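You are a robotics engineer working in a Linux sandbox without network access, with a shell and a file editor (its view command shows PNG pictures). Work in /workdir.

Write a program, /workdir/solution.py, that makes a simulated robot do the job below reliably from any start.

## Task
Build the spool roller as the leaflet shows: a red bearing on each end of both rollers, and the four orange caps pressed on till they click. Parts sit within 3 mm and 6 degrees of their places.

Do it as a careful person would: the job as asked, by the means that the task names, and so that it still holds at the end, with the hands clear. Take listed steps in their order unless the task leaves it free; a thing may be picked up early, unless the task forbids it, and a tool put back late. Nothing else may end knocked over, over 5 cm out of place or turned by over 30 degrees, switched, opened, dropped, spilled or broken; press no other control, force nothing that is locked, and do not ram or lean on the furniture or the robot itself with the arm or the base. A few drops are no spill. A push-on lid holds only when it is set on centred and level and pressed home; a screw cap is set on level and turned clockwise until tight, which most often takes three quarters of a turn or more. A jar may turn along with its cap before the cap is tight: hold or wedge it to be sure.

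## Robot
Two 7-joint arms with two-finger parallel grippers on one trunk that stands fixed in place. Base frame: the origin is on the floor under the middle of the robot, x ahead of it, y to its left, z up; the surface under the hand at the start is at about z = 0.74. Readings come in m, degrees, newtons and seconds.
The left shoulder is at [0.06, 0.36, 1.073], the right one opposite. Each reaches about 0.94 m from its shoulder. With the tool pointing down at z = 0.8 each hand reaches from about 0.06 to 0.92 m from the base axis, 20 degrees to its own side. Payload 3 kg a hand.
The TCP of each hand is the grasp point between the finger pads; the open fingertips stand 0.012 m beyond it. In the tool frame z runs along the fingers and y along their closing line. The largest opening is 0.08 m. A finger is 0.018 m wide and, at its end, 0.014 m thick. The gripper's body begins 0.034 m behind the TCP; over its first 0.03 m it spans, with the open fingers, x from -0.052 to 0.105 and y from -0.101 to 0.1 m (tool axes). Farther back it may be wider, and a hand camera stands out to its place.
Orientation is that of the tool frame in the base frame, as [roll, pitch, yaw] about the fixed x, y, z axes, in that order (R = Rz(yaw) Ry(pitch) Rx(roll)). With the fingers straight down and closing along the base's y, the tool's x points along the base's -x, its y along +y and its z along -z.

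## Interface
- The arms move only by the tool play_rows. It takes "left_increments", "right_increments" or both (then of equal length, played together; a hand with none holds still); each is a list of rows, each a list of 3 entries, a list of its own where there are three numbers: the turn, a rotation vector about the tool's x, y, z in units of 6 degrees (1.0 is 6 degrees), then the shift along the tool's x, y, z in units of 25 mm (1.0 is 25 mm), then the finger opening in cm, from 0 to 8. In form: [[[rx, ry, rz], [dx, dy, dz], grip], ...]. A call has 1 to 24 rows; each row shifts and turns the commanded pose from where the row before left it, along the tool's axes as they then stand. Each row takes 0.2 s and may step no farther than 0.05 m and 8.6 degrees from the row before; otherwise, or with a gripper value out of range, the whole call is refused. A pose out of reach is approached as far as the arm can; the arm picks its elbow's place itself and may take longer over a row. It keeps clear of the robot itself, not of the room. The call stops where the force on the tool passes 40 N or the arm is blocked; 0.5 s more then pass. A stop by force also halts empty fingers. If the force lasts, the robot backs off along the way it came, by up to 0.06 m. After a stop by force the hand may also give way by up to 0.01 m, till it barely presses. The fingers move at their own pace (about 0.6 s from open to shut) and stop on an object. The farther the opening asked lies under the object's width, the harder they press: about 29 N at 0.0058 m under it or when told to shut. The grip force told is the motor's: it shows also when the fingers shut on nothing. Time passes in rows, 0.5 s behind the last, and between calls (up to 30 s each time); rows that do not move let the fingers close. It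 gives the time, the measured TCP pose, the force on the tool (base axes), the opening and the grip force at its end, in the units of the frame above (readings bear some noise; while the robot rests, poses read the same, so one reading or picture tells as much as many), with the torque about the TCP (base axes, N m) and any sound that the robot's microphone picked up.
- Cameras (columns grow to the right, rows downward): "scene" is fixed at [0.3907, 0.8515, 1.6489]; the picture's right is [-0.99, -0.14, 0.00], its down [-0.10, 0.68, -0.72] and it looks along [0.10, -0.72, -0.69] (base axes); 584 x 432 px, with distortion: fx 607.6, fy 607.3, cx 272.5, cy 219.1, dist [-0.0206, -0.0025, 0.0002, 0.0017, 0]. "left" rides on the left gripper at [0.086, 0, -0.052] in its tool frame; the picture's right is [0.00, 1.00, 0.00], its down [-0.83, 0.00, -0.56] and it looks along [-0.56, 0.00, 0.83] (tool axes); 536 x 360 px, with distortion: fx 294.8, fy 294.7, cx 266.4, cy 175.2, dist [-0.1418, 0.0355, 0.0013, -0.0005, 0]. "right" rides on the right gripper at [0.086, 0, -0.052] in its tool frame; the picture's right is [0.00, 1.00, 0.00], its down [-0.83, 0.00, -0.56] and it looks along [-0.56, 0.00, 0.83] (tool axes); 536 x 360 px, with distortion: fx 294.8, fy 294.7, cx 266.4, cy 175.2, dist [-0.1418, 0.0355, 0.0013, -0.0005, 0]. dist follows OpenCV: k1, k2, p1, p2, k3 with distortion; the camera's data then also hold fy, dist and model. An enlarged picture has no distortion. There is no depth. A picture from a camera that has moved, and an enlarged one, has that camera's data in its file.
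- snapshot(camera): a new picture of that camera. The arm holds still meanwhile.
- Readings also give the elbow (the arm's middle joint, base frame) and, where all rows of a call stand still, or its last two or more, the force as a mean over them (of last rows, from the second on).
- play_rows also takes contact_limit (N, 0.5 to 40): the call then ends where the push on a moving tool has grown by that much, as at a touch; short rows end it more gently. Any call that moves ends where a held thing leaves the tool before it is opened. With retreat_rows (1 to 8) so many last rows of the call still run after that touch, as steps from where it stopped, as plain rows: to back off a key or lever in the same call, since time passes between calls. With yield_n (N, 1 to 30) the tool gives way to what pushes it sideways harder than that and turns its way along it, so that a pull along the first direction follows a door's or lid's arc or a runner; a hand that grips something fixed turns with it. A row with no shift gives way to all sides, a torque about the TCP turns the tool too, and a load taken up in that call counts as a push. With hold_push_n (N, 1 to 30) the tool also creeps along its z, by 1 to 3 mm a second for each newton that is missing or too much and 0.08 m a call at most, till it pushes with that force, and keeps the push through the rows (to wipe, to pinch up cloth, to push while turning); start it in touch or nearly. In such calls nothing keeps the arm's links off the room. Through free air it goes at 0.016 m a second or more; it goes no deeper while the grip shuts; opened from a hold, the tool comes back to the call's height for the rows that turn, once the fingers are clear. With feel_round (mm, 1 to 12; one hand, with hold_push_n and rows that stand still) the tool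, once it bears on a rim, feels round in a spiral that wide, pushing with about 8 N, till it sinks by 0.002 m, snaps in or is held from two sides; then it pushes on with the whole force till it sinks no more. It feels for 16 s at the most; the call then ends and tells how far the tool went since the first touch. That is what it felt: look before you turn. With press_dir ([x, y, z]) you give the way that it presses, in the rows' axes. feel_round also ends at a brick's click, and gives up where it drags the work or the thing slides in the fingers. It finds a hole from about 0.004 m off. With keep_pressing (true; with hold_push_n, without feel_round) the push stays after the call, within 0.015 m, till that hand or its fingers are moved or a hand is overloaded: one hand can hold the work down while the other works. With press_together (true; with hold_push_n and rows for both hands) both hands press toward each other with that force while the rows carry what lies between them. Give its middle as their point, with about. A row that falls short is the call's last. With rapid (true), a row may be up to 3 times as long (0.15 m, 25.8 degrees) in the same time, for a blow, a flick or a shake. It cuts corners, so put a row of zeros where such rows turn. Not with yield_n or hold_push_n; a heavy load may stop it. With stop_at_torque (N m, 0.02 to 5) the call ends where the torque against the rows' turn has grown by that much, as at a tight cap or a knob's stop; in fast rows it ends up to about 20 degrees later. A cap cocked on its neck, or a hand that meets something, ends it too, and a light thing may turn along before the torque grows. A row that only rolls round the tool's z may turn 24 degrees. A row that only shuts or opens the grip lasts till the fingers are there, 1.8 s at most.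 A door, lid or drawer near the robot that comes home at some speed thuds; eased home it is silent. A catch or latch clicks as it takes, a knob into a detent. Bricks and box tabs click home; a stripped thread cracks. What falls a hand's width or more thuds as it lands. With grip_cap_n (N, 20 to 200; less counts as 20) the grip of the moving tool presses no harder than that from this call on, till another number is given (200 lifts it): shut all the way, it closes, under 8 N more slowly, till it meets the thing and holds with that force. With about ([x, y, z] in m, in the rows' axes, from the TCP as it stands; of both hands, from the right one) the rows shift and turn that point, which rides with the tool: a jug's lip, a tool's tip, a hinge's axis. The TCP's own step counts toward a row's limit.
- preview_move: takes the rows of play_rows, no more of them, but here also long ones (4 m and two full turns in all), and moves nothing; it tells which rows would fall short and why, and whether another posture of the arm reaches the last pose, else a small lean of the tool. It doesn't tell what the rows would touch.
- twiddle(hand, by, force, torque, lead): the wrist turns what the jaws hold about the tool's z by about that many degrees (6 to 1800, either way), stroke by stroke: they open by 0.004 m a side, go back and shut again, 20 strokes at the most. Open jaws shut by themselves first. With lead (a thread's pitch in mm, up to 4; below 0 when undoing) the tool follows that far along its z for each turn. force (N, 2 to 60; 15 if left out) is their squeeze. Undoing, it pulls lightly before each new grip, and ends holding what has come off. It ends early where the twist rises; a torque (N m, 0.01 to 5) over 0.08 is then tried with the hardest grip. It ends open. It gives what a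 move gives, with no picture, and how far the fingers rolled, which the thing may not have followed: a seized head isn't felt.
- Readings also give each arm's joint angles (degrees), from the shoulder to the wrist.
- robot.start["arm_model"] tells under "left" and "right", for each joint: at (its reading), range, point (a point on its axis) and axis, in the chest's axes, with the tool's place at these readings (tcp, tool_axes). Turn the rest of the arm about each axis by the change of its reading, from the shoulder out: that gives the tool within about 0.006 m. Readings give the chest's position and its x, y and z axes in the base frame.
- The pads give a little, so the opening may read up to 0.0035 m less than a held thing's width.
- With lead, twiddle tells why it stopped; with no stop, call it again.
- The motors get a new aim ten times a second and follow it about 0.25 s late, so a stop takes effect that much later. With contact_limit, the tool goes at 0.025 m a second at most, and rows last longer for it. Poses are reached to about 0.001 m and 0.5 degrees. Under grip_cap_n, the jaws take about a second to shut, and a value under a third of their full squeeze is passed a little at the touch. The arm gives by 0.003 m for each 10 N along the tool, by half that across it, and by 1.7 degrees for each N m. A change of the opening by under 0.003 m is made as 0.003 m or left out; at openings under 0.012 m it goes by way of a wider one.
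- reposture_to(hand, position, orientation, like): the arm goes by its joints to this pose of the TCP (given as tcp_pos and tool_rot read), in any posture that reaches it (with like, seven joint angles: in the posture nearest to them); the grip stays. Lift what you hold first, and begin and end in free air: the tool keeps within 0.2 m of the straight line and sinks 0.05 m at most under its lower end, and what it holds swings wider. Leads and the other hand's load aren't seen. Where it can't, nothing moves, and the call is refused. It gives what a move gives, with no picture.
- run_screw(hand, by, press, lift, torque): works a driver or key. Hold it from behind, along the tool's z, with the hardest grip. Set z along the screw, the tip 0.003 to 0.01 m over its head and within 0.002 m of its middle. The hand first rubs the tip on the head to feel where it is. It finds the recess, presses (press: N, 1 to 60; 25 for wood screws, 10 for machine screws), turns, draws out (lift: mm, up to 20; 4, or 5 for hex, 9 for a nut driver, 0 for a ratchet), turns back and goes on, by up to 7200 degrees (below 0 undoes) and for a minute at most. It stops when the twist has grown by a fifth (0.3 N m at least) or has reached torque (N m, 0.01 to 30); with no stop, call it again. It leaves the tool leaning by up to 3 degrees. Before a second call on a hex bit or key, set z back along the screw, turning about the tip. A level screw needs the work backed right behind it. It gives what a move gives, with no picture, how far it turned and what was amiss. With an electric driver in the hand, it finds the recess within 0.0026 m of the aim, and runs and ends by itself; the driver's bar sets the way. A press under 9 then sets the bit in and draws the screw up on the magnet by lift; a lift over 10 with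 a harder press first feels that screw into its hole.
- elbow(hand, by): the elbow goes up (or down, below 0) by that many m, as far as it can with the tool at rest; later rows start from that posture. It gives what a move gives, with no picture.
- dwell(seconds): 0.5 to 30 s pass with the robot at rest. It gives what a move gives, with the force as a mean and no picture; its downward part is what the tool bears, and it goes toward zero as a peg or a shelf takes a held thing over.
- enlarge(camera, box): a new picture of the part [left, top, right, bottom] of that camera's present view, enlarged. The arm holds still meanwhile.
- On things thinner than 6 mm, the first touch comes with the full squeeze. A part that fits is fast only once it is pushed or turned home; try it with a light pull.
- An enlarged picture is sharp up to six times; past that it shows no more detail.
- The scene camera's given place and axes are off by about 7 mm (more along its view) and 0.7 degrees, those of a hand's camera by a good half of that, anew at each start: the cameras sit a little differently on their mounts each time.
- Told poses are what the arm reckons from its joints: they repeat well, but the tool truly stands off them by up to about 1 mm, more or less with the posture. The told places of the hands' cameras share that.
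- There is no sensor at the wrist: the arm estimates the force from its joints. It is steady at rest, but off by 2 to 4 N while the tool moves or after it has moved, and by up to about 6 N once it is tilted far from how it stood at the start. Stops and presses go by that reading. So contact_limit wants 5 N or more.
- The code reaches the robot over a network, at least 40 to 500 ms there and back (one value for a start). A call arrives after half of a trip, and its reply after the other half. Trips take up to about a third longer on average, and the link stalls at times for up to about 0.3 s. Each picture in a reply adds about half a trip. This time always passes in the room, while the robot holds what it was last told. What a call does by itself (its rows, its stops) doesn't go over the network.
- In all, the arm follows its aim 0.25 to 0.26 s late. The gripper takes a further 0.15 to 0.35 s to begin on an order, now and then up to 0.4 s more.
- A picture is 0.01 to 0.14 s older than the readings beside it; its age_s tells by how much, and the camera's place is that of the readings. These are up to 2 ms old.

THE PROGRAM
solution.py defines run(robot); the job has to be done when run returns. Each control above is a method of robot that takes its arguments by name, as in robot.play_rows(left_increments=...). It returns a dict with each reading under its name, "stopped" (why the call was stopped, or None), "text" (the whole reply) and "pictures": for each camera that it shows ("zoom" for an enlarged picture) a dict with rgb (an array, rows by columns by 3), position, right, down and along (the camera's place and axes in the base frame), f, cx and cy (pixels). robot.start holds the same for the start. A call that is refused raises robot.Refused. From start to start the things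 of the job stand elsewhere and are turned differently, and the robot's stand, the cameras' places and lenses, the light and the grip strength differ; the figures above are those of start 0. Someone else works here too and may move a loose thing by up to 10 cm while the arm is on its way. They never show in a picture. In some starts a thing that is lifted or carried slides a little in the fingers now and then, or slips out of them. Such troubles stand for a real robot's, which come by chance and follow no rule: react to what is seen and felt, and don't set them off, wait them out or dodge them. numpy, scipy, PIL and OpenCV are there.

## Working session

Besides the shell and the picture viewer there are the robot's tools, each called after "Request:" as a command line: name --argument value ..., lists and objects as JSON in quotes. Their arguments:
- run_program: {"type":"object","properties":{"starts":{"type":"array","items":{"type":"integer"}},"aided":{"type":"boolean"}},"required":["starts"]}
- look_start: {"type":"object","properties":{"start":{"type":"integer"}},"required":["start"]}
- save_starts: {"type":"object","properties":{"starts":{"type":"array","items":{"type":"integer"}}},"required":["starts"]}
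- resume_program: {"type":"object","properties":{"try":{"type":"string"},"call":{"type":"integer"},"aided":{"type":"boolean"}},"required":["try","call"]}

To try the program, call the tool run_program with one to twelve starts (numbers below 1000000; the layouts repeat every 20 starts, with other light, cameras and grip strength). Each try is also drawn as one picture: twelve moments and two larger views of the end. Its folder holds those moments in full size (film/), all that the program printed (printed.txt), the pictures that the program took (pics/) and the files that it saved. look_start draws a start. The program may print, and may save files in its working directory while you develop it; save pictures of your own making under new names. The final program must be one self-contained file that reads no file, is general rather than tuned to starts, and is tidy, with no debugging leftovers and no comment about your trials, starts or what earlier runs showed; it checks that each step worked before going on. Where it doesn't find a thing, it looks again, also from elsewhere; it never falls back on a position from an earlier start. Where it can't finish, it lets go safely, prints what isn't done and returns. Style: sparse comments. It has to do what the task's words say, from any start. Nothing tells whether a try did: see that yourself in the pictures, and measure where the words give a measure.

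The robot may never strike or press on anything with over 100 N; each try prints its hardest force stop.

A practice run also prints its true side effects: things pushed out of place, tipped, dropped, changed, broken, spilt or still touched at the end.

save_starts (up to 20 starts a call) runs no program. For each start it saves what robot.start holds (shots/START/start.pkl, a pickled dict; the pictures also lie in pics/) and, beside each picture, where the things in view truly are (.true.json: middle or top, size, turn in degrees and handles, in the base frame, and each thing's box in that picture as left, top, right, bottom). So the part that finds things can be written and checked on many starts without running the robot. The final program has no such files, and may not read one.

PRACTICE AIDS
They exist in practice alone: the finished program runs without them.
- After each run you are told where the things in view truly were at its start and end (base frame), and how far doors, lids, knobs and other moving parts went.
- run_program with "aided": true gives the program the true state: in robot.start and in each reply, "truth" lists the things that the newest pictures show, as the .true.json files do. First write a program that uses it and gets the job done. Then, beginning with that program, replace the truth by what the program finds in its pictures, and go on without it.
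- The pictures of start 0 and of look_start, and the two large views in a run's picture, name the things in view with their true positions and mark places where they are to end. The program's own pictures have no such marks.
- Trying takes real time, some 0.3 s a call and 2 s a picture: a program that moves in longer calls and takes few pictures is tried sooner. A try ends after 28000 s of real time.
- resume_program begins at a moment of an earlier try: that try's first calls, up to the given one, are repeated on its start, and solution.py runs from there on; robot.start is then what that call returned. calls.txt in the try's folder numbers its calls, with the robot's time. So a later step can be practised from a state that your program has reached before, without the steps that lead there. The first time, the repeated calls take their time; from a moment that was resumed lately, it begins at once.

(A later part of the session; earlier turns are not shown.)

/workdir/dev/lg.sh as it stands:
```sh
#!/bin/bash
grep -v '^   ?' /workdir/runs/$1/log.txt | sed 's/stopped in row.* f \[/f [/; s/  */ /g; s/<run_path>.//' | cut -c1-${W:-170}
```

Request:
run_program --starts '[300,303,304,309,316,319]' --aided true

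```text
start 300: the program ran to its end; ended at 777 s after 505 calls; force stops 0; side effects: none; picture: runs/024_start300/film.png
truly, at the start (base frame, m): white roller middle [0.66, 0.125, 0.771], turned -178.0 degrees; white roller middle [0.66, -0.285, 0.771], turned -178.0 degrees; red ball bearing middle [0.585, 0.07, 0.765], turned -180.0 degrees; red ball bearing middle [0.585, 0.15, 0.765], turned -180.0 degrees; red ball bearing middle [0.585, -0.23, 0.765], turned -180.0 degrees; red ball bearing middle [0.585, -0.31, 0.765], turned -180.0 degrees; orange bearing cap middle [0.452, 0.064, 0.757], turned -158.0 degrees; orange bearing cap middle [0.489, 0.222, 0.758], turned 58.0 degrees; orange bearing cap middle [0.537, -0.241, 0.758], turned 161.0 degrees; orange bearing cap middle [0.486, -0.316, 0.758], turned -37.0 degrees; blue cloth middle [0.764, 0.365, 0.763], its own corners [[0.687, 0.389, 0.741], [0.694, 0.276, 0.747], [0.841, 0.399, 0.741], [0.748, 0.427, 0.758]], 21% lying open; black roller frame middle [0.58, -0.08, 0.769], turned -90.0 degrees; spool roller kit board middle [0.58, -0.08, 0.753], turned -90.0 degrees; leaflet middle [0.876, -0.1, 0.873], turned -106.0 degrees
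truly, at the end (base frame, m): white roller middle [0.622, -0.081, 0.78], turned -180.0 degrees; white roller middle [0.538, -0.079, 0.78], turned -180.0 degrees; red ball bearing middle [0.622, -0.031, 0.78], turned 153.0 degrees; red ball bearing middle [0.538, -0.031, 0.78], turned -4.0 degrees; red ball bearing middle [0.538, -0.13, 0.78], turned -176.0 degrees; orange bearing cap middle [0.622, -0.031, 0.787], turned 90.0 degrees; orange bearing cap middle [0.538, -0.13, 0.787], turned 90.0 degrees; orange bearing cap middle [0.538, -0.031, 0.787], turned 90.0 degrees; orange bearing cap middle [0.622, -0.129, 0.787], turned -90.0 degrees; blue cloth middle [0.764, 0.365, 0.763], its own corners [[0.687, 0.389, 0.741], [0.694, 0.276, 0.747], [0.841, 0.399, 0.741], [0.748, 0.427, 0.758]], 21% lying open; black roller frame middle [0.58, -0.08, 0.769], turned -90.0 degrees; spool roller kit board middle [0.58, -0.08, 0.753], turned -90.0 degrees; leaflet middle [0.876, -0.1, 0.873], turned -106.0 degrees
Starting a step over: test drop of a bearing.
Starting a step over: test drop of a cap.
Starting a step over: test drop of a cap.

start 303: the program ran to its end; ended at 881 s after 512 calls; force stops 0; side effects: none; picture: runs/024_start303/film.png
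truly, at the start (base frame, m): white roller middle [0.51, 0.125, 0.771], turned -177.0 degrees; white roller middle [0.51, -0.285, 0.771], turned -177.0 degrees; red ball bearing middle [0.435, 0.07, 0.765], turned -179.0 degrees; red ball bearing middle [0.435, 0.15, 0.765], turned -179.0 degrees; red ball bearing middle [0.435, -0.23, 0.765], turned -179.0 degrees; red ball bearing middle [0.435, -0.31, 0.765], turned -179.0 degrees; orange bearing cap middle [0.309, 0.083, 0.758], turned 171.0 degrees; orange bearing cap middle [0.435, 0.181, 0.758], turned 82.0 degrees; orange bearing cap middle [0.28, -0.239, 0.752], turned 142.0 degrees; orange bearing cap middle [0.324, -0.314, 0.758], turned 121.0 degrees; leaflet middle [0.722, 0.007, 0.873], turned -82.0 degrees; blue cloth middle [0.614, 0.365, 0.763], its own corners [[0.537, 0.388, 0.741], [0.544, 0.276, 0.747], [0.691, 0.399, 0.741], [0.598, 0.426, 0.758]], 21% lying open; black roller frame middle [0.43, -0.08, 0.769], turned -90.0 degrees; spool roller kit board middle [0.43, -0.08, 0.753], turned -90.0 degrees
truly, at the end (base frame, m): white roller middle [0.388, -0.081, 0.78], turned 0.0 degrees; white roller middle [0.472, -0.081, 0.78], turned 0.0 degrees; red ball bearing middle [0.472, -0.13, 0.78], turned 171.0 degrees; red ball bearing middle [0.388, -0.13, 0.78], turned 143.0 degrees; orange bearing cap middle [0.388, -0.13, 0.787], turned 90.0 degrees; orange bearing cap middle [0.472, -0.031, 0.787], turned 90.0 degrees; orange bearing cap middle [0.388, -0.031, 0.787], turned -90.0 degrees; orange bearing cap middle [0.472, -0.13, 0.787], turned -90.0 degrees; leaflet middle [0.722, 0.007, 0.873], turned -82.0 degrees; blue cloth middle [0.614, 0.365, 0.763], its own corners [[0.537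, 0.388, 0.741], [0.544, 0.276, 0.747], [0.691, 0.399, 0.741], [0.598, 0.426, 0.758]], 21% lying open; black roller frame middle [0.43, -0.081, 0.769], turned -90.0 degrees; spool roller kit board middle [0.43, -0.08, 0.753], turned -90.0 degrees
Starting a step over: test drop of a bearing.
Starting a step over: test drop of a cap.
Starting a step over: a cap is no longer where it was.
Starting a step over: test drop of a cap.

start 304: the program ran to its end; ended at 388 s after 289 calls; force stops 0; side effects: none; picture: runs/024_start304/film.png
truly, at the start (base frame, m): white roller middle [0.61, 0.275, 0.771], turned -178.0 degrees; white roller middle [0.61, -0.135, 0.771], turned -178.0 degrees; red ball bearing middle [0.535, 0.22, 0.765], turned 180.0 degrees; red ball bearing middle [0.535, 0.3, 0.765], turned 180.0 degrees; red ball bearing middle [0.535, -0.08, 0.765], turned 180.0 degrees; red ball bearing middle [0.535, -0.16, 0.765], turned 180.0 degrees; orange bearing cap middle [0.451, 0.187, 0.758], turned 21.0 degrees; orange bearing cap middle [0.442, 0.327, 0.758], turned -132.0 degrees; orange bearing cap middle [0.481, -0.095, 0.758], turned -151.0 degrees; orange bearing cap middle [0.487, -0.209, 0.758], turned 12.0 degrees; leaflet middle [0.795, -0.01, 0.873], turned -92.0 degrees; black roller frame middle [0.53, 0.07, 0.769], turned -90.0 degrees; spool roller kit board middle [0.53, 0.07, 0.753], turned -90.0 degrees; blue cloth middle [0.714, 0.515, 0.763], its own corners [[0.637, 0.539, 0.741], [0.644, 0.426, 0.747], [0.791, 0.549, 0.741], [0.698, 0.577, 0.758]], 21% lying open
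truly, at the end (base frame, m): white roller middle [0.488, 0.071, 0.78], turned 0.0 degrees; white roller middle [0.572, 0.069, 0.78], turned 0.0 degrees; red ball bearing middle [0.572, 0.119, 0.78], turned 2.0 degrees; red ball bearing middle [0.566, 0.157, 0.759], turned 89.0 degrees; red ball bearing middle [0.488, 0.021, 0.78], turned -177.0 degrees; red ball bearing middle [0.572, 0.021, 0.78], turned 180.0 degrees; orange bearing cap middle [0.451, 0.187, 0.758], turned 22.0 degrees; orange bearing cap middle [0.442, 0.327, 0.758], turned -133.0 degrees; orange bearing cap middle [0.481, -0.095, 0.758], turned -152.0 degrees; orange bearing cap middle [0.487, -0.209, 0.758], turned 12.0 degrees; leaflet middle [0.795, -0.01, 0.873], turned -92.0 degrees; black roller frame middle [0.53, 0.07, 0.769], turned -90.0 degrees; spool roller kit board middle [0.53, 0.07, 0.753], turned -90.0 degrees; blue cloth middle [0.714, 0.515, 0.763], its own corners [[0.637, 0.539, 0.741], [0.644, 0.426, 0.747], [0.791, 0.549, 0.741], [0.698, 0.577, 0.758]], 21% lying open
Starting a step over: test drop of a bearing.
Starting a step over: no bearing can be grasped.
Starting a step over: no bearing can be grasped.
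Starting a step over: no bearing can be grasped.
Starting a step over: no bearing can be grasped.
Starting a step over: no bearing can be grasped.
Starting a step over: no bearing can be grasped.
gave up the work makes no headway

start 309: the program ran to its end; ended at 1072 s after 766 calls; force stops 0; side effects: none; picture: runs/024_start309/film.png
truly, at the start (base frame, m): white roller middle [0.56, 0.175, 0.771], turned -179.0 degrees; white roller middle [0.56, -0.235, 0.771], turned -179.0 degrees; red ball bearing middle [0.485, 0.12, 0.765], turned 179.0 degrees; red ball bearing middle [0.485, 0.2, 0.765], turned 179.0 degrees; red ball bearing middle [0.485, -0.18, 0.765], turned 179.0 degrees; red ball bearing middle [0.485, -0.26, 0.765], turned 179.0 degrees; orange bearing cap middle [0.367, 0.09, 0.758], turned -119.0 degrees; orange bearing cap middle [0.511, 0.294, 0.757], turned 90.0 degrees; orange bearing cap middle [0.381, -0.183, 0.758], turned -48.0 degrees; orange bearing cap middle [0.496, -0.287, 0.758], turned 91.0 degrees; blue cloth middle [0.664, 0.415, 0.763], its own corners [[0.587, 0.439, 0.741], [0.594, 0.326, 0.747], [0.741, 0.449, 0.741], [0.648, 0.477, 0.758]], 21% lying open; black roller frame middle [0.48, -0.03, 0.769], turned -90.0 degrees; leaflet middle [0.767, 0.04, 0.873], turned -97.0 degrees; spool roller kit board middle [0.48, -0.03, 0.753], turned -90.0 degrees
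truly, at the end (base frame, m): white roller middle [0.439, -0.031, 0.78], turned 0.0 degrees; white roller middle [0.523, -0.031, 0.78], turned 0.0 degrees; red ball bearing middle [0.439, 0.019, 0.78], turned 0.0 degrees; red ball bearing middle [0.522, 0.019, 0.78], turned -10.0 degrees; red ball bearing middle [0.523, -0.08, 0.78], turned 156.0 degrees; orange bearing cap middle [0.439, -0.08, 0.787], turned -90.0 degrees; orange bearing cap middle [0.439, 0.019, 0.787], turned 90.0 degrees; orange bearing cap middle [0.523, 0.019, 0.787], turned -90.0 degrees; orange bearing cap middle [0.523, -0.08, 0.787], turned -90.0 degrees; blue cloth middle [0.664, 0.415, 0.763], its own corners [[0.587, 0.439, 0.741], [0.594, 0.326, 0.747], [0.741, 0.449, 0.741], [0.648, 0.477, 0.758]], 21% lying open; black roller frame middle [0.481, -0.03, 0.769], turned -90.0 degrees; leaflet middle [0.767, 0.04, 0.873], turned -97.0 degrees; spool roller kit board middle [0.48, -0.03, 0.753], turned -90.0 degrees
Starting a step over: test drop of a bearing.
Starting a step over: the bearing does not go into its trough.
Starting a step over: the bearing does not go into its trough.
Starting a step over: the bearing does not go into its trough.
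Starting a step over: no bearing can be grasped.
Starting a step over: test drop of a cap.
Starting a step over: test drop of a cap.
Starting a step over: a cap slipped out of the right hand.
Starting a step over: a cap slipped out of the left hand.

start 316: the program ran to its end; ended at 742 s after 433 calls; force stops 0; side effects: none; picture: runs/024_start316/film.png
truly, at the start (base frame, m): white roller middle [0.61, 0.125, 0.771], turned -179.0 degrees; white roller middle [0.61, -0.285, 0.771], turned -179.0 degrees; red ball bearing middle [0.535, 0.07, 0.765], turned 179.0 degrees; red ball bearing middle [0.535, 0.15, 0.765], turned 179.0 degrees; red ball bearing middle [0.535, -0.23, 0.765], turned 179.0 degrees; red ball bearing middle [0.535, -0.31, 0.765], turned 179.0 degrees; orange bearing cap middle [0.387, -0.03, 0.752], turned -168.0 degrees; orange bearing cap middle [0.431, 0.278, 0.746], turned 90.0 degrees; orange bearing cap middle [0.386, -0.232, 0.746], turned 16.0 degrees; orange bearing cap middle [0.417, -0.321, 0.758], turned 167.0 degrees; black roller frame middle [0.53, -0.08, 0.769], turned -90.0 degrees; spool roller kit board middle [0.53, -0.08, 0.753], turned -90.0 degrees; blue cloth middle [0.714, 0.365, 0.763], its own corners [[0.637, 0.389, 0.741], [0.644, 0.276, 0.747], [0.791, 0.399, 0.741], [0.698, 0.427, 0.758]], 21% lying open
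truly, at the end (base frame, m): white roller middle [0.488, -0.079, 0.78], turned 0.0 degrees; white roller middle [0.572, -0.079, 0.78], turned 0.0 degrees; red ball bearing middle [0.572, -0.03, 0.78], turned 0.0 degrees; red ball bearing middle [0.488, -0.03, 0.78], turned -3.0 degrees; red ball bearing middle [0.572, -0.128, 0.78], turned 179.0 degrees; red ball bearing middle [0.488, -0.129, 0.78], turned 180.0 degrees; orange bearing cap middle [0.572, -0.129, 0.787], turned 90.0 degrees; orange bearing cap middle [0.488, -0.129, 0.787], turned -90.0 degrees; orange bearing cap middle [0.572, -0.03, 0.787], turned -90.0 degrees; orange bearing cap middle [0.488, -0.03, 0.787], turned -90.0 degrees; black roller frame middle [0.53, -0.079, 0.769], turned -90.0 degrees; spool roller kit board middle [0.53, -0.08, 0.753], turned -90.0 degrees; blue cloth middle [0.714, 0.365, 0.763], its own corners [[0.637, 0.389, 0.741], [0.644, 0.276, 0.747], [0.791, 0.399, 0.741], [0.698, 0.427, 0.758]], 21% lying open
Starting a step over: test drop of a bearing.
Starting a step over: test drop of a cap.
Starting a step over: test drop of a cap.
Starting a step over: a part is out of place.

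start 319: the program ran to its end; ended at 360 s after 290 calls; force stops 0; side effects: none; picture: runs/024_start319/film.png
truly, at the start (base frame, m): white roller middle [0.51, 0.225, 0.771], turned -179.0 degrees; white roller middle [0.51, -0.185, 0.771], turned -179.0 degrees; red ball bearing middle [0.435, 0.17, 0.765], turned 179.0 degrees; red ball bearing middle [0.435, 0.25, 0.765], turned 179.0 degrees; red ball bearing middle [0.435, -0.13, 0.765], turned 179.0 degrees; red ball bearing middle [0.435, -0.21, 0.765], turned 179.0 degrees; orange bearing cap middle [0.299, 0.111, 0.756], turned 155.0 degrees; orange bearing cap middle [0.402, 0.29, 0.758], turned -82.0 degrees; orange bearing cap middle [0.36, -0.13, 0.764], turned -90.0 degrees; orange bearing cap middle [0.34, -0.257, 0.758], turned -147.0 degrees; leaflet middle [0.709, -0.071, 0.873], turned -86.0 degrees; black roller frame middle [0.43, 0.02, 0.769], turned -90.0 degrees; spool roller kit board middle [0.43, 0.02, 0.753], turned -90.0 degrees; blue cloth middle [0.614, 0.465, 0.763], its own corners [[0.537, 0.489, 0.741], [0.544, 0.376, 0.747], [0.691, 0.499, 0.741], [0.598, 0.527, 0.758]], 21% lying open
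truly, at the end (base frame, m): white roller middle [0.388, 0.021, 0.78], turned 180.0 degrees; white roller middle [0.472, 0.019, 0.78], turned 0.0 degrees; red ball bearing middle [0.46, 0.107, 0.759], turned 88.0 degrees; red ball bearing middle [0.472, 0.069, 0.78], turned -27.0 degrees; red ball bearing middle [0.472, -0.029, 0.78], turned 180.0 degrees; red ball bearing middle [0.387, -0.029, 0.78], turned -176.0 degrees; orange bearing cap middle [0.299, 0.111, 0.756], turned 154.0 degrees; orange bearing cap middle [0.402, 0.29, 0.758], turned -83.0 degrees; orange bearing cap middle [0.36, -0.13, 0.764], turned -90.0 degrees; orange bearing cap middle [0.34, -0.257, 0.758], turned -148.0 degrees; leaflet middle [0.709, -0.071, 0.873], turned -86.0 degrees; black roller frame middle [0.43, 0.02, 0.769], turned -90.0 degrees; spool roller kit board middle [0.43, 0.02, 0.753], turned -90.0 degrees; blue cloth middle [0.614, 0.465, 0.763], its own corners [[0.537, 0.489, 0.741], [0.544, 0.376, 0.747], [0.691, 0.499, 0.741], [0.598, 0.527, 0.758]], 21% lying open
Starting a step over: test drop of a bearing.
Starting a step over: no bearing can be grasped.
Starting a step over: no bearing can be grasped.
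Starting a step over: no bearing can be grasped.
Starting a step over: no bearing can be grasped.
Starting a step over: no bearing can be grasped.
Starting a step over: no bearing can be grasped.
gave up the work makes no headway
```

```bash
cd /workdir; for s in 304 319; do echo == $s; W=130 dev/lg.sh 024_start$s | grep -A3 "no bearing can" | head -5; done; echo == 309;  W=130 dev/lg.sh 024_start309 | grep -B4 -A1 "slipped out"; grep -h "left the tool" runs/024_start309/log.txt | cut -c1-100;  W=130 dev/lg.sh 024_start309 | sed -n '/DROP bearing/,/no bearing can/p' | grep -v "sees cap\|truth\|heard None\|at grasp\|t frame\|recheck\|grip" | head -24; echo == 316;  W=130 dev/lg.sh 024_start316 | grep -B8 -A8 "out of place"; grep -l "pass at" runs/024*/log.txt | xargs grep -A2 -h "pass at" | grep -B2 "grip bearing"
```

```text
== 304
TROUBLE Trouble: no bearing can be grasped
left sees bearing [36.2 87.71 4.86] tilt 1.0 [ 0.4 0.9 -3.1]
left sees cap [-79.38 117.22 6.3 ] tilt 0.0 [-0.2 0.3 -0.6]
left sees cap [-88.09 257.48 6.3 ] tilt 0.0 [ 0. 0.6 -0.6]
--
== 319
TROUBLE Trouble: no bearing can be grasped
left sees bearing [30.03 87.44 4.8 ] tilt 1.0 [-0. 1. -2.7]
left sees cap [-130.83 90.8 2.99] tilt 24.0 [ 0.1 -0.6 -1.6]
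left sees cap [-27.57 270.1 6.3 ] tilt 0.0 [-0.8 0.3 -0.2]
--
== 309
 truth [0.5 0.3 0.1]
right at grasp [-0.15 -0.28 0.02 -0. 0. -0.12]
right grip cap w 47.7 for 48
right heard None stop f [-0.9 1.4 1.5] t 736.8
TROUBLE Trouble: a cap slipped out of the right hand
left sees cap [ 31.71 324.32 4.98] tilt 32.0 [-0. 0.6 -0.4]
--
left at grasp [ 0.11 -0.19 -0.2 -0. 0.1 0.12]
left grip cap w 47.7 for 48
left lay down [-81.91 186.91 18.55] lean 43.1
left heard None stop f [ 0.3 0.1 -0.9] t 837.1
TROUBLE Trouble: a cap slipped out of the left hand
left sees cap [ 31.73 324.28 4.86] tilt 32.0 [-0. 0.5 -0.5]
right heard None stop stopped in row 6 (right hand): the held thing left the tool; the commanded pos
left heard None stop stopped in row 11 (left hand): the held thing left the tool; the commanded pose
DROP bearing [41.94 69.24 81.3 ]
TROUBLE Trouble: test drop of a bearing
left sees bearing [42.38 70.88 24.82] tilt 2.0 [ 1.2 1.1 -2.6]
left sees bearing [ 5.36 230.65 12.95] tilt 89.0 [-0.2 0.8 -0.4]
right sees bearing [ 4.97 -231.02 12.98] tilt 89.0 [ 0.3 -0.6 -0.2]
right sees bearing [ 4.94 -150.93 12.95] tilt 90.0 [ 0.3 -0.5 -0.2]
plan left bearing [42.38 70.88 24.82] cost -8.9 3.0 lean 2 twist -15
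plan left bearing [ 5.36 230.65 12.95] cost 0.1 0.0 lean 1 twist -15
left in hand [-0.85 0.44 0. -0.05 2.04 0.09] 1.0
left bearing short 11.34 [ -0.65 0.09 -11.53 0.1 -0.47 -0.04]
left in hand [ 0.02 0. 0. -0.12 0.04 0.03] 1.0
left bearing short 11.11 [ -0.91 0.91 -11.27 -0.2 0.27 0.02]
left in hand [ 0.01 -0. -0.01 -0.07 -0.04 0.01] 1.0
left bearing short 11.44 [ -1.13 0.19 -11.6 -0.19 0.33 0.15]
TROUBLE Trouble: the bearing does not go into its trough
left lay down [-50. 130. 13.5] lean 2.03
left sees bearing [37.09 70.37 24.99] tilt 2.0 [0.9 0.6 1.6]
left sees bearing [-51.03 131.08 12.7 ] tilt 89.0 [-0.3 0.1 -0.7]
right sees bearing [ 4.68 -230.65 12.95] tilt 89.0 [ 0. -0.2 -0.2]
right sees bearing [ 4.53 -150.77 12.96] tilt 90.0 [-0.1 -0.3 -0.2]
plan right bearing [ 4.53 -150.77 12.96] cost 0.0 0.0 lean 0 twist 17
right in hand [-0.87 0.32 0.85 0.04 2.58 0.2 ] 1.0
right bearing short -0.33 [ 0.08 0.22 0.12 0.09 -0.27 -0.02]
right push [ 41.88 -61.66 37.38] [ 0.1 -1.1 0.1]
== 316
left frame [-0.07 0.63 -0.12 0. ] 0.91
left offset roller [ 0.04 0.37 -0.13 0.79 -0. 0.25] 0.92
left offset cap [ 0.15 -0.11 -0.39 0.9 0.63 -0.18] 0.98
left offset cap [ 0.1 -0.25 -0.52 0.89 -0.59 -0.04] 0.97
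right frame [-0.23 -0.04 0.21 -0.15] 0.73
right offset roller [-3.25 4.05 -0.44 -2.57 -0.01 0.79] 0.38
right offset cap [-0.02 0.44 -0.43 -1.23 1.3 0.84] 0.94
right offset cap [-0.14 0.21 -0.26 -1.18 -1.03 -0.16] 0.89
TROUBLE Trouble: a part is out of place
left sees roller [-43.13 -0.85 23.56] tilt 90.0 [-1. -1.7 -4.7]
right sees roller [-42.2 1.07 28. ] tilt 89.0 [-0.8 0.1 -1.3]
left frame [-0.25 0.12 -0.02 -0.09] 0.82
left offset roller [ 0.18 0.2 -0.17 0.5 0. 0.31] 0.86
=== filled roller -1 0
left frame [-0.14 0.49 0.02 0.03] 0.86
left offset roller [ 0.01 0.31 -0.09 0.69 -0. 0.14] 0.93
left offset cap [ 0.18 -0.21 -0.37 0.76 0.56 -0.17] 0.99
pass at -70 190 [12.7, 1.0, 17.7, 158.6, 97.4, 37.6, -60.2]
left in hand [-0.68  0.66  0.02  0.47 -0.46 -0.04] 0.99
right grip bearing w 24.8 for 26
--
pass at -70 190 [-44.5, 7.6, 62.6, 155.1, 81.7, 35.9, -57.5]
left in hand [-0.71 -0.03 -0.02  0.24 -0.28  0.04] 0.99
right grip bearing w 24.8 for 26
```

```bash
cd /workdir && wc -l src/*.py && cat dev/build.sh && cat src/a_core.py
```

```text
  299 src/a_core.py
  252 src/b_models.py
  252 src/c_arm.py
  629 src/d_job.py
 1432 total
#!/bin/bash
cd /workdir
if [ "$1" = final ]; then for f in src/*.py; do cat $f; echo; done | grep -v '# DBG' | python3 -c "import sys,re; print(re.sub(r'\n{4,}','\n\n\n',sys.stdin.read()).rstrip())" > solution.py
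else (for f in src/*.py; do cat $f; echo; done; cat dev/dbg.py; echo "MAXT = ${1:-3}"; [ -n "$2" ] && cat $2) > solution.py; fi
python3 -c "import time;t=time.time();exec(open('solution.py').read());print('ok',round(time.time()-t,1))"; wc -l solution.py
"""Builds the spool roller: two rollers, four bearings, four caps. Lengths are in mm, angles in degrees."""
import itertools

import cv2
import numpy as np
from scipy.ndimage import gaussian_filter1d, map_coordinates, minimum_filter1d
from scipy.optimize import least_squares
from scipy.spatial.transform import Rotation


# ---------------------------------------------------------------- geometry

def pose(rotation=np.eye(3), place=(0, 0, 0)):
    T = np.eye(4)
    T[:3, :3], T[:3, 3] = rotation, place
    return T


def shift(x=0, y=0, z=0):
    return pose(place=(x, y, z))


def turn(axis, angle):
    return pose(Rotation.from_euler(axis, angle, degrees=True).as_matrix())


def nudge(d):
    return pose(Rotation.from_rotvec(d[3:6], degrees=True).as_matrix(), d[:3])


def inv(T):
    return pose(T[:3, :3].T, -T[:3, :3].T @ T[:3, 3])


def apply(T, points):
    return np.asarray(points, float) @ T[:3, :3].T + T[:3, 3]


def between(A, B):
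    """Shift and rotation vector that lead from A to B, in A's axes."""
    D = inv(A) @ B
    return np.r_[D[:3, 3], Rotation.from_matrix(D[:3, :3]).as_rotvec(degrees=True)]


def unit(v):
    return np.asarray(v, float) / np.linalg.norm(v)


def distance(A, B):
    return np.linalg.norm(A[:3, 3] - B[:3, 3])


def block(x, y, z):
    return np.array(list(itertools.product(x, y, z)), float)


def ring(radius, y, angles=np.arange(0, 360, 10)):
    a = np.radians(angles)
    return np.stack([radius * np.cos(a), np.full(len(a), y), radius * np.sin(a)], 1)


def prism(outline, y):
    return np.array([(x, v, z) for x, z in outline for v in y], float)


# ---------------------------------------------------------------- the kit
# Kit axes: origin under the frame's middle on the board, y along the rollers, z up.
# Part axes: as in the finished assembly, with the origin on the roller's axis.

SIDES = (1, -1)
CORNERS = list(itertools.product(SIDES, SIDES))
AXLE_X, AXLE_Z, SEAT_Y = 42, 27.5, 49.4
BOARD_X, BOARD_Y, TABLE_Z, LEAFLET_X = 125, 320, -12, 143
TABLE_HEIGHT = 740

PLATE = ([block((-68, 68), (36 * s, 76 * s), (0, 5.3)) for s in SIDES]
         + [block((52 * s, 68 * s), (-36, 36), (0, 5.3)) for s in SIDES] + [block((-9, 9), (-36, 36), (0, 5.3))])
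SADDLES = ([block((17 * a, 68 * a), (41 * b, 59 * b), (0, 35)) for a, b in CORNERS]
           + [block((26 * a, 59 * a), (41 * b, 75 * b), (0, 23)) for a, b in CORNERS])
WALLS = [block((a * AXLE_X - w, a * AXLE_X + w), (41.5 * b, y * b), (0, z))
         for a, b in CORNERS for w, y, z in ((12.5, 45, 34.5), (25, 59, 21))]
STOPS = ([block((51 * a, 75 * a), (76 * b, 83 * b), (0, 6.5)) for a, b in CORNERS]
         + [block((68 * a, 75 * a), (59 * b, 83 * b), (0, 6.5)) for a, b in CORNERS])
RESTS = ([block((-11.5, 21.5), (s * y - 8.5, s * y + 8.5), (0, 7.5)) for s in SIDES for y in (150, 230)]
         + [block((64, 96), (s * y - 5, s * y + 5), (0, 15)) for s in SIDES for y in (183, 227)])
LABEL = block((-124, -100), (-60, 60), (0, 1))

CAP_FOOT, CAP_TOP = -6, 18.8
CAP = ([block((13.35 * s, 24 * s), (-6.3, 6.3), (CAP_FOOT, CAP_TOP)) for s in SIDES]
       + [prism([(13.35 * s, 5.4), (13.35 * s, CAP_TOP), (5.4 * s, CAP_TOP), (5.4 * s, 13.35)], (-6.3, 6.3)) for s in SIDES]
       + [block((-9.15, 9.15), (-6.3, 6.3), (8.4, CAP_TOP))])
ROLLER = ([np.r_[ring(10, -35), ring(10, 35)]]
          + [np.r_[ring(10, 35 * s), ring(14, 38 * s), ring(14, 39.6 * s), ring(13.6, 40 * s)] for s in SIDES])
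SHAFTS = [np.r_[ring(5, 40 * s), ring(5, 56 * s)] for s in SIDES]
BEARING = [np.r_[ring(13, -4), ring(13, 4)]]
SEALS = {s: [np.r_[ring(11.08, 3.3 * s, np.arange(a, a + 31, 10)), ring(7.42, 3.3 * s, (a, a + 30))]
             for a in range(0, 360, 30)] for s in SIDES}

# ---------------------------------------------------------------- the gripper, in tool axes

DOWN = turn('y', 180)
CAMERA = pose(np.array([[0, 1, 0], [-0.8273, 0, -0.5617], [-0.5617, 0, 0.8273]]).T, (86, 0, -52))


def finger_blocks(opening):
    h = opening / 2
    return [block(x, (s * h, s * (h + thick)), z) for s in SIDES
            for x, thick, z in (((-9.5, 9.5), 14.5, (-8, 12)), ((-11, 11), 27, (-36, -8)))]


def gripper_blocks(opening):
    return finger_blocks(opening) + [block((-32, 32), (-102, 102), (-110, -34)), block((-55, -30), (-16, 16), (-95, -60)),
                                     block((30, 107), (-18, 18), (-75, -36))]


# ---------------------------------------------------------------- pictures

class View:
    """An undistorted picture from a hand's camera. Points and poses are in the kit's axes."""

    def __init__(self, arm, rgb, f, centre):
        self.arm, self.reading, self.width = arm, arm.reading, arm.width
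        self.rgb, self.f, self.centre = rgb.astype(np.float32), f, np.array(centre)
        self.size = np.array(rgb.shape[1::-1])
        self.images = {}

    @property
    def tool(self):
        return inv(self.arm.kit) @ self.reading

    @property
    def camera(self):
        return self.tool @ CAMERA @ self.arm.mount

    @property
    def fingers(self):
        return moved(self.tool, finger_blocks(self.width + 1))

    def project(self, points, camera=None):
        p = apply(inv(self.camera if camera is None else camera), points)
        return p[..., :2] / np.maximum(p[..., 2:], 1) * self.f + self.centre

    def scale(self, point):
        """Pixels to a millimetre at this point."""
        return self.f / max(apply(inv(self.camera), point)[2], 1)

    def shows(self, points, margin=0):
        pixels = self.project(points)
        return ((pixels > margin) & (pixels < self.size - margin)).all(-1)

    def on_plane(self, pixel, height):
        camera = self.camera
        ray = camera[:3, :3] @ np.r_[(pixel - self.centre) / self.f, 1]
        return camera[:3, 3] + ray * (height - camera[2, 3]) / min(ray[2], -1e-3)

    def image(self, model):
        if model not in self.images:
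            colours = cv2.GaussianBlur(self.rgb, (0, 0), 0.6) * self.arm.gains
            self.images[model] = model.image(*colours.transpose(2, 0, 1)).astype(np.float32)
        return self.images[model]

    def draw(self, solids):
        camera = self.camera
        return draw([self.project(s, camera) for s in solids], self.size)


def moved(T, solids):
    return [apply(T, s) for s in solids]


def draw(corner_sets, size):
    mask = np.zeros((size[1], size[0]), np.uint8)
    for corners in corner_sets:
        hull = cv2.convexHull(np.clip(corners, -5000, 5000).astype(np.float32))
        cv2.fillConvexPoly(mask, np.round(hull * 16).astype(np.int32), 1, cv2.LINE_8, 4)
    return mask


def contour(view, solids, hidden, gap=4):
    """Points on the visible outline of convex solids, with their outward normals in the picture."""
    points, normals = [np.zeros((0, 3))], [np.zeros((0, 2))]
    for solid in solids:
        flat = view.project(solid)
        hull = cv2.convexHull(flat.astype(np.float32), returnPoints=False)[:, 0]
        edge = flat[np.roll(hull, -1)] - flat[hull]
        length = np.linalg.norm(edge, axis=1) + 1e-9
        ends = np.cumsum(length)
        along = np.arange(gap / 2, ends[-1], gap)
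        i = np.searchsorted(ends, along)
        t = (1 - (ends[i] - along) / length[i])[:, None]
        points.append(solid[hull[i]] * (1 - t) + solid[np.roll(hull, -1)[i]] * t)
        normals.append(edge[i, ::-1] * (1, -1) / length[i, None])
    points, normals = np.concatenate(points), np.concatenate(normals)
    pixels = view.project(points)
    own, cover = view.draw(solids), view.draw(hidden)
    keep = ((pixels > 6) & (pixels < view.size - 7)).all(1)
    for mask, step in ((own, 2), (own, 3.5), (cover, -3), (cover, 3)):
        u, v = np.clip(np.round(pixels + step * normals), 0, view.size - 1).astype(int).T
        keep &= mask[v, u] == 0
    return points[keep], normals[keep]


def behind(boxes, points, eye):
    """Which of the points the boxes hide from the eye."""
    low, high = ((bound(boxes, axis=1)[:, None] - points) / (eye - points + 1e-9) for bound in (np.min, np.max))
    return (np.maximum(np.minimum(low, high).max(2), 0) < np.maximum(low, high).min(2)).any(0)


def find_edges(image, pixels, normals, reach, least):
    """Where the image falls off most steeply along each normal; with several channels, where it changes most."""
    steps = np.arange(-reach - 3, reach + 3.01, 0.5)
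    across = normals[:, ::-1] * (1, -1)
    q = (pixels[:, None, None] + steps[:, None, None] * normals[:, None, None]
         + np.arange(-1.5, 2)[:, None] * across[:, None, None])
    slopes = [gaussian_filter1d(map_coordinates(c, [q[..., 1], q[..., 0]], order=1, mode='nearest').mean(2), 2, axis=1, order=1)
              for c in np.atleast_3d(image).transpose(2, 0, 1)]
    slope = 2 * (-slopes[0] if len(slopes) == 1 else np.linalg.norm(slopes, axis=0))
    i = (slope * (1 - 0.4 * (steps / (reach + 3)) ** 2))[:, 6:-6].argmax(1) + 6
    a, b, c = (slope[np.arange(len(i)), i + k] for k in (-1, 0, 1))
    offset = steps[i] + 0.5 * np.clip(0.5 * (a - c) / np.minimum(a - 2 * b + c, -1e-9), -1, 1)
    return pixels + offset[:, None] * normals, b > least


class Edges:
    """Points of a thing at T, each paired with the edge that a view shows near it."""

    def __init__(self, view, model, T, points, normals, reach):
        scale = view.scale(T[:3, 3])
        source = Colours if reach <= model.fine else model
        found, good = find_edges(view.image(source), view.project(points), normals, max(2, round(reach * scale)), source.edge)
        self.view, self.tried, self.noise = view, len(points), max(1, 0.25 * scale)
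        self.points, self.found, self.normals = apply(inv(T), points[good]), found[good], normals[good]
        self.camera, self.unmounted = view.camera, view.tool @ CAMERA

    def misses(self, T, mount=None):
        pixels = self.view.project(apply(T, self.points), self.camera if mount is None else self.unmounted @ mount)
        return ((pixels - self.found) * self.normals).sum(1) / self.noise


def outline_edges(model, T, views, reach, hidden=()):
    edges = []
    for view in views:
        if view.shows(T[:3, 3], -100):
            points, normals = contour(view, moved(T, model.solids(view, T)), [*moved(T, model.covers), *view.fingers, *hidden])
            seen = ~behind(WALLS, points, view.camera[:3, 3]) if model is Roller else np.ones(len(points), bool)
            if seen.any():
                edges.append(Edges(view, model, T, points[seen], normals[seen], reach))
    return edges


def solve(misses, x, spread, tolerance):
    """Robust least squares. Neighbouring edge points err together, so that all of them count as about twenty."""
    for _ in range(3):
        now = misses(x)
        weight = np.sqrt(min(1, 20 / len(now)) / (1 + (now / max(0.7, tolerance)) ** 2)) / 0.4
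        x = least_squares(lambda x: np.r_[weight * misses(x), x / spread], x, method='lm', max_nfev=8 * len(x)).x
    return x


def fit(model, T, views, reaches, spread, hidden=(), axes=np.eye(4)):
    """Refines T, which may be off by spread along and about the axes. Gives the pose and the share of its outline seen."""
    pivot = pose(axes[:3, :3], apply(T, model.middle))
    local = inv(pivot) @ T
    x, share = np.zeros(7), 0
    for reach in reaches:
        edges = outline_edges(model, pivot @ nudge(x) @ local, views, reach, hidden)
        if sum(len(e.points) for e in edges) < 10:
            return T, 0

        def misses(x):
            P = pivot @ nudge(x) @ local
            return np.concatenate([e.misses(P) + x[6] / e.noise for e in edges])

        x = solve(misses, x, np.r_[spread, 0.5], reach)
        share = (abs(misses(x)) < 1.3).sum() / sum(e.tried for e in edges)
    return pivot @ nudge(x) @ local, share


def calibrate(arm, views):
    """Fits the camera's place on its mount and the kit's pose together, from the frame and the open fingertips."""
    x, share = np.r_[np.zeros(6), between(np.eye(4), arm.mount)], 0
    tips = np.array([(7.3, s * (arm.width / 2 + y), 11.2) for s in SIDES for y in np.arange(3, 9.1)])
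    up = np.tile((0.0, -1.0), (len(tips), 1))
    for reach in (20, 14, 9, 5, 3, 2, 1.5, 1.5):
        frame = outline_edges(Frame, nudge(x), views, reach)
        fingers = [Edges(v, Frame, v.tool, apply(v.tool, tips), up, reach) for v in views if reach <= 5]
        if sum(len(e.points) for e in frame) < 50:
            return 0

        def misses(x):
            kit, mount = nudge(x), nudge(x[6:])
            return np.concatenate([e.misses(kit, mount) for e in frame] + [e.misses(e.view.tool, mount) for e in fingers])

        x = solve(misses, x, np.array([30, 30, 0.1 if reach > 5 else 20, 0.01, 0.01, 10, 15, 15, 15, 1, 1, 1]), reach)
        arm.mount = nudge(x[6:])
        share = (abs(misses(x)) < 1.3).sum() / sum(e.tried for e in frame + fingers)
    arm.kit = arm.kit @ nudge(x)
    return share
```

```bash
cd /workdir && cat src/b_models.py
```

```text
# ---------------------------------------------------------------- what things look like

BOARD_COLOUR = np.array([1, 0.93, 0.78])
FREE = (5, 5, 5, 15, 15, 15)


def ramp(value, zero, one):
    return np.clip((value - zero) / (one - zero), 0, 1)


def warmth(r, g):
    return (r - g) / (r + g + 0.3)


def yellowness(r, g, b):
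    return (g - b) / np.maximum(r - g, 0.01)


def on_board(points):
    return (abs(points[..., 0]) < BOARD_X) & (abs(points[..., 1]) < BOARD_Y)


def resting_turns(faces, leans, step):
    tilts = [np.eye(4)] + [turn(axis, s * lean) for lean in leans for axis in 'xy' for s in SIDES]
    return [turn('z', yaw) @ tilt @ face for face, span in faces for tilt in tilts for yaw in range(0, span, step)]


class Model:
    covers, leaning, middle, edge, doubt, fine = [], [], (0, 0, 0), 0.08, 1, 0

    @classmethod
    def solids(cls, view, T):
        return cls.shape


class Colours(Model):
    edge = 0.012

    @staticmethod
    def image(r, g, b):
        return np.dstack([r, g, b])


class Frame(Model):
    shape, covers, edge = PLATE, SADDLES + STOPS, 0.04

    @staticmethod
    def image(r, g, b):
        return -(r + g + b) / 3


class Cap(Model):
    name, shape, body, middle, size, least = 'cap', CAP, CAP, (0, 0, 6.4), 28, 0.6
    spread = FREE
    turns = resting_turns([(turn('x', 90), 360), (np.eye(4), 180), (turn('x', 180), 180), (turn('y', 90), 360)], [28], 15)

    @staticmethod
    def image(r, g, b):
        return ramp(warmth(r, g), 0.04, 0.25) * ramp(yellowness(r, g, b), 0.15, 0.35)


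class Bearing(Model):
    name, body, size, least, doubt = 'bearing', BEARING, 14, 0.4, 0.4
    spread = (2, 2, 0.3, 1, 1, 8)
    turns = resting_turns([(np.eye(4), 180)], [], 15) + [turn('x', 90)]
    leaning = [turn('z', yaw) @ turn('x', lean) for lean in (22, 45, 68) for yaw in range(0, 360, 20)]

    @staticmethod
    def solids(view, T):
        """The red seal that faces the camera, without the part that a cradle may hide."""
        facing = unit((inv(T) @ view.camera)[:3, 3])[1]
        seal = SEALS[1 if facing > 0 else -1] if abs(facing) > 0.22 else []
        return [s for s in seal if T[2, 3] > 18 or T[2, :3] @ s.mean(0) > -4]

    @staticmethod
    def image(r, g, b):
        warm, yellow = warmth(r, g), yellowness(r, g, b)
        orange = cv2.erode(((warm > 0.17) & (yellow > 0.4)).astype(np.uint8), np.ones((3, 3)))
        return ramp(warm, 0.03, 0.18) * ramp(yellow, 0.5, 0.3) * (1 - cv2.dilate(orange, np.ones((7, 7))))


class Roller(Model):
    name, shape, covers, body, size, least = 'roller', ROLLER, SHAFTS, ROLLER + SHAFTS, 45, 0.4
    spread, fine = (5, 5, 2, 2, 2, 8), 1.5
    turns = resting_turns([(np.eye(4), 180)], [], 6)
    leaning = [turn('z', yaw) @ turn('x', lean) for lean in (12, 25) for yaw in range(0, 360, 8)]

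    @staticmethod
    def image(r, g, b):
        blue = cv2.GaussianBlur(b / (r + 0.01), (0, 0), 0.8)
        return ramp(blue, 0.795, 0.845) * ramp(blue, 0.98, 0.92) * ramp(g / np.percentile(g, 85), 0.43, 0.57)


class Part:
    def __init__(self, model, place):
        self.model, self.place = model, place

    @property
    def body(self):
        return moved(self.place, self.model.body)

    @property
    def middle(self):
        return apply(self.place, self.model.middle)


def spun(T, up):
    """The same round part, turned about its axis so that its z is nearest to up."""
    axis = T[:3, 1]
    x = np.cross(axis, up)
    if np.linalg.norm(x) < 0.1:
        return T
    return pose(np.stack([unit(x), axis, np.cross(unit(x), axis)], 1), T[:3, 3])


def lies_flat(T):
    return abs(T[2, :3]).max() > 0.9999


def settled(model, T, tilt=5, height=2):
    """A cap that nearly lies on a face does lie on it."""
    if model is not Cap:
        return spun(T, (0, 0, 1))
    k = abs(T[2, :3]).argmax()
    normal = T[:3, k] * np.sign(T[2, k])
    middle = apply(T, model.middle)
    level = shift(*middle) @ nudge(np.r_[0, 0, 0, np.degrees(np.cross(normal, (0, 0, 1)))]) @ shift(*-middle) @ T
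    gap = apply(level, np.concatenate(CAP))[:, 2].min() - (0 if on_board(middle) else TABLE_Z)
    return shift(z=-gap) @ level if normal[2] > np.cos(np.radians(tilt)) and abs(gap) < height else T


# ---------------------------------------------------------------- finding things

def board_gains(view):
    """Gains that give the bare board its usual colour in this camera."""
    grid = block(np.arange(-90, 91, 10), np.r_[-300:-99:10, 100:301:10], [0])
    u, v = view.project(grid[view.shows(grid, 2)]).astype(int).T
    return (BOARD_COLOUR / np.median(view.rgb[v, u], axis=0)).astype(np.float32)


def bare_table(views):
    """For each y of the terrain, up to which x the table between the board and the leaflet is seen to be bare."""
    xs, ys = np.arange(LEAFLET_X, 270, 3), np.arange(-800, 800)
    grid, bare = block(xs, ys, [TABLE_Z]), np.zeros(len(xs) * len(ys), bool)
    for view in views:
        shown = view.shows(grid, 2)
        u, v = view.project(grid[shown]).astype(int).T
        r, _, b = cv2.blur(view.image(Colours), (3, 3))[v, u].T
        bare[shown] |= (b > 0.97 * r) & (view.draw(view.fingers)[v, u] == 0)
    return minimum_filter1d(LEAFLET_X + 3 * bare.reshape(len(xs), -1)[1:].cumprod(0).sum(0), 51)


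def spot_frame(view):
    """How well the frame's outline matches in a view of the table from above, and its rough pose."""
    top = TABLE_HEIGHT - TABLE_Z
    origin, cell = np.array([150, -500]), 2
    grid = block(origin[0] + cell * np.arange(400), origin[1] + cell * np.arange(500), [top + 5])
    u, v = view.project(grid).reshape(400, 500, 2).astype(np.float32).transpose(2, 0, 1)
    grey = view.rgb.mean(2)
    plan = cv2.remap(np.minimum(grey, np.percentile(grey, 70)), u, v, cv2.INTER_LINEAR, borderValue=float(np.median(grey)))
    best = (0, None)
    for yaw in range(-44, 45, 4):
        dark = draw([apply(turn('z', yaw), s)[:, 1::-1] / cell + 50 for s in PLATE], (101, 101))
        _, score, _, (j, i) = cv2.minMaxLoc(cv2.matchTemplate(plan, 1 - dark.astype(np.float32), cv2.TM_CCOEFF_NORMED))
        if score > best[0]:
            best = (score, shift(*(origin + cell * np.array([i + 50, j + 50])), top) @ turn('z', yaw))
    return best


def evidence(model, view, ignored=()):
    """Above 0 where the view shows the model's colour, below 0 where it does not, 0 where it cannot tell."""
    image = np.clip(4 * view.image(model) - 2, -model.doubt, 1)
    image[cv2.dilate(view.draw([*view.fingers, *ignored]), np.ones((5, 5))) > 0] = 0
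    return image


def agreement(model, T, views, images):
    """The evidence inside the model's outline, less what spills around it, as a share of the outline's area."""
    score, area = 0, 0
    for view, image in zip(views, images):
        if view.shows(T[:3, 3]):
            scale = view.scale(T[:3, 3])
            inside = view.draw(moved(T, model.solids(view, T)))
            near, far = (cv2.dilate(inside, np.ones((2 * int(mm * scale + 0.5) + 1,) * 2)) for mm in (1, 3.5))
            score += (image[inside > 0].sum() - 0.5 * np.maximum(image[far > near], 0).sum()) / scale ** 2
            area += np.count_nonzero(image[inside > 0]) / scale ** 2
    return score / max(area, 0.2 * model.size ** 2)


def guesses(model, turns, near, views, images):
    """Resting poses around a point that best explain the evidence in all views at once."""
    span = np.linspace(-1, 1, 33) * (model.size + 6)
    levels = np.array([TABLE_Z, 0, 5, 10, 15, 21, 27])
    floors = block(near[0] + span, near[1] + span, levels)
    cluttered = (abs(floors[:, 0]) < 100) & (abs(floors[:, 1]) < 100)
    floors = floors[cluttered | (floors[:, 2] <= 5)]
    windows = []
    for view, image in zip(views, images):
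        if view.shows(near):
            shrink = 30 / (view.scale(near) * (model.size + 6))
            matrix = np.c_[np.eye(2) * shrink, 90 - shrink * view.project(near)]
            windows.append((view, view.camera, matrix, cv2.warpAffine(image, matrix, (181, 181))))
    found = []
    for rotation in turns:
        corners = apply(rotation, np.concatenate(model.body))
        bottom = corners[:, 2].min()
        places = floors - (0, 0, bottom)
        T, total = shift(*near) @ rotation, np.zeros(len(places))
        for view, camera, matrix, window in windows:
            outline = [(view.project(s, camera) - view.project(near, camera)) * matrix[0, 0] + 40
                       for s in moved(T, model.solids(view, T))]
            match = cv2.matchTemplate(window, draw(outline, (81, 81)).astype(np.float32), cv2.TM_CCORR)
            u, v = (view.project(places, camera) * matrix[0, 0] + matrix[:, 2] - 40).T
            total += map_coordinates(match, [v, u], order=1)
        total *= np.where(floors[:, 2] > 0, 0.92 - 0.002 * floors[:, 2], 1)
        total[(floors[:, 2] < 0) & on_board(places + corners[corners[:, 2] < bottom + 3].mean(0))] = -1
        found.append((total.max(), shift(*places[total.argmax()]) @ rotation))
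    return [T for _, T in sorted(found, key=lambda f: -f[0])[:5]]


def search(model, views, ignored, wanted, astray):
    """All things of one kind that the views show at places which `wanted` accepts. Things gone astray may lean."""
    turns, spread = (model.turns + model.leaning, FREE) if astray else (model.turns, model.spread)
    images = [evidence(model, v, ignored) for v in views]
    found = []
    for view, image in zip(views, images):
        patches = (image > 0).astype(np.uint8)
        if model is not Bearing:
            patches = cv2.morphologyEx(patches, cv2.MORPH_OPEN, np.ones((7, 7)))
        for _ in range(40):
            count, labels, stats, centres = cv2.connectedComponentsWithStats(patches)
            if count < 2:
                break
            i = 1 + stats[1:, cv2.CC_STAT_AREA].argmax()
            patch, near = labels == i, view.on_plane(centres[i], 10)
            area = stats[i, cv2.CC_STAT_AREA] / view.scale(near) ** 2
            if wanted(near) and 0.15 < area / model.size ** 2 < 4:
                fitted = [fit(model, T, views, (4, 2, 1), spread, ignored)[0] for T in guesses(model, turns, near, views, images)]
                score, T = max(((agreement(model, T, views, images) + 0.04 * lies_flat(T), T)
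                                for T in fitted + [settled(model, T, 20, 4) for T in fitted]), key=lambda f: f[0])
                log('   ?', model.name, near, round(area), round(score, 2), T[:3, 3])  # DBG
                part = Part(model, settled(model, T))
                new = all(np.linalg.norm(part.middle - p.middle) > 7 for p in found)
                if new and score > model.least and np.linalg.norm((part.middle - near)[:2]) < model.size + 12:
                    found.append(part)
                    for v, im in zip(views, images):
                        im[cv2.dilate(v.draw(part.body), np.ones((5, 5))) > 0] = 0
                    if (image[patch] == 0).any():
                        patch = image <= 0
            patches[patch] = 0
    return found
```

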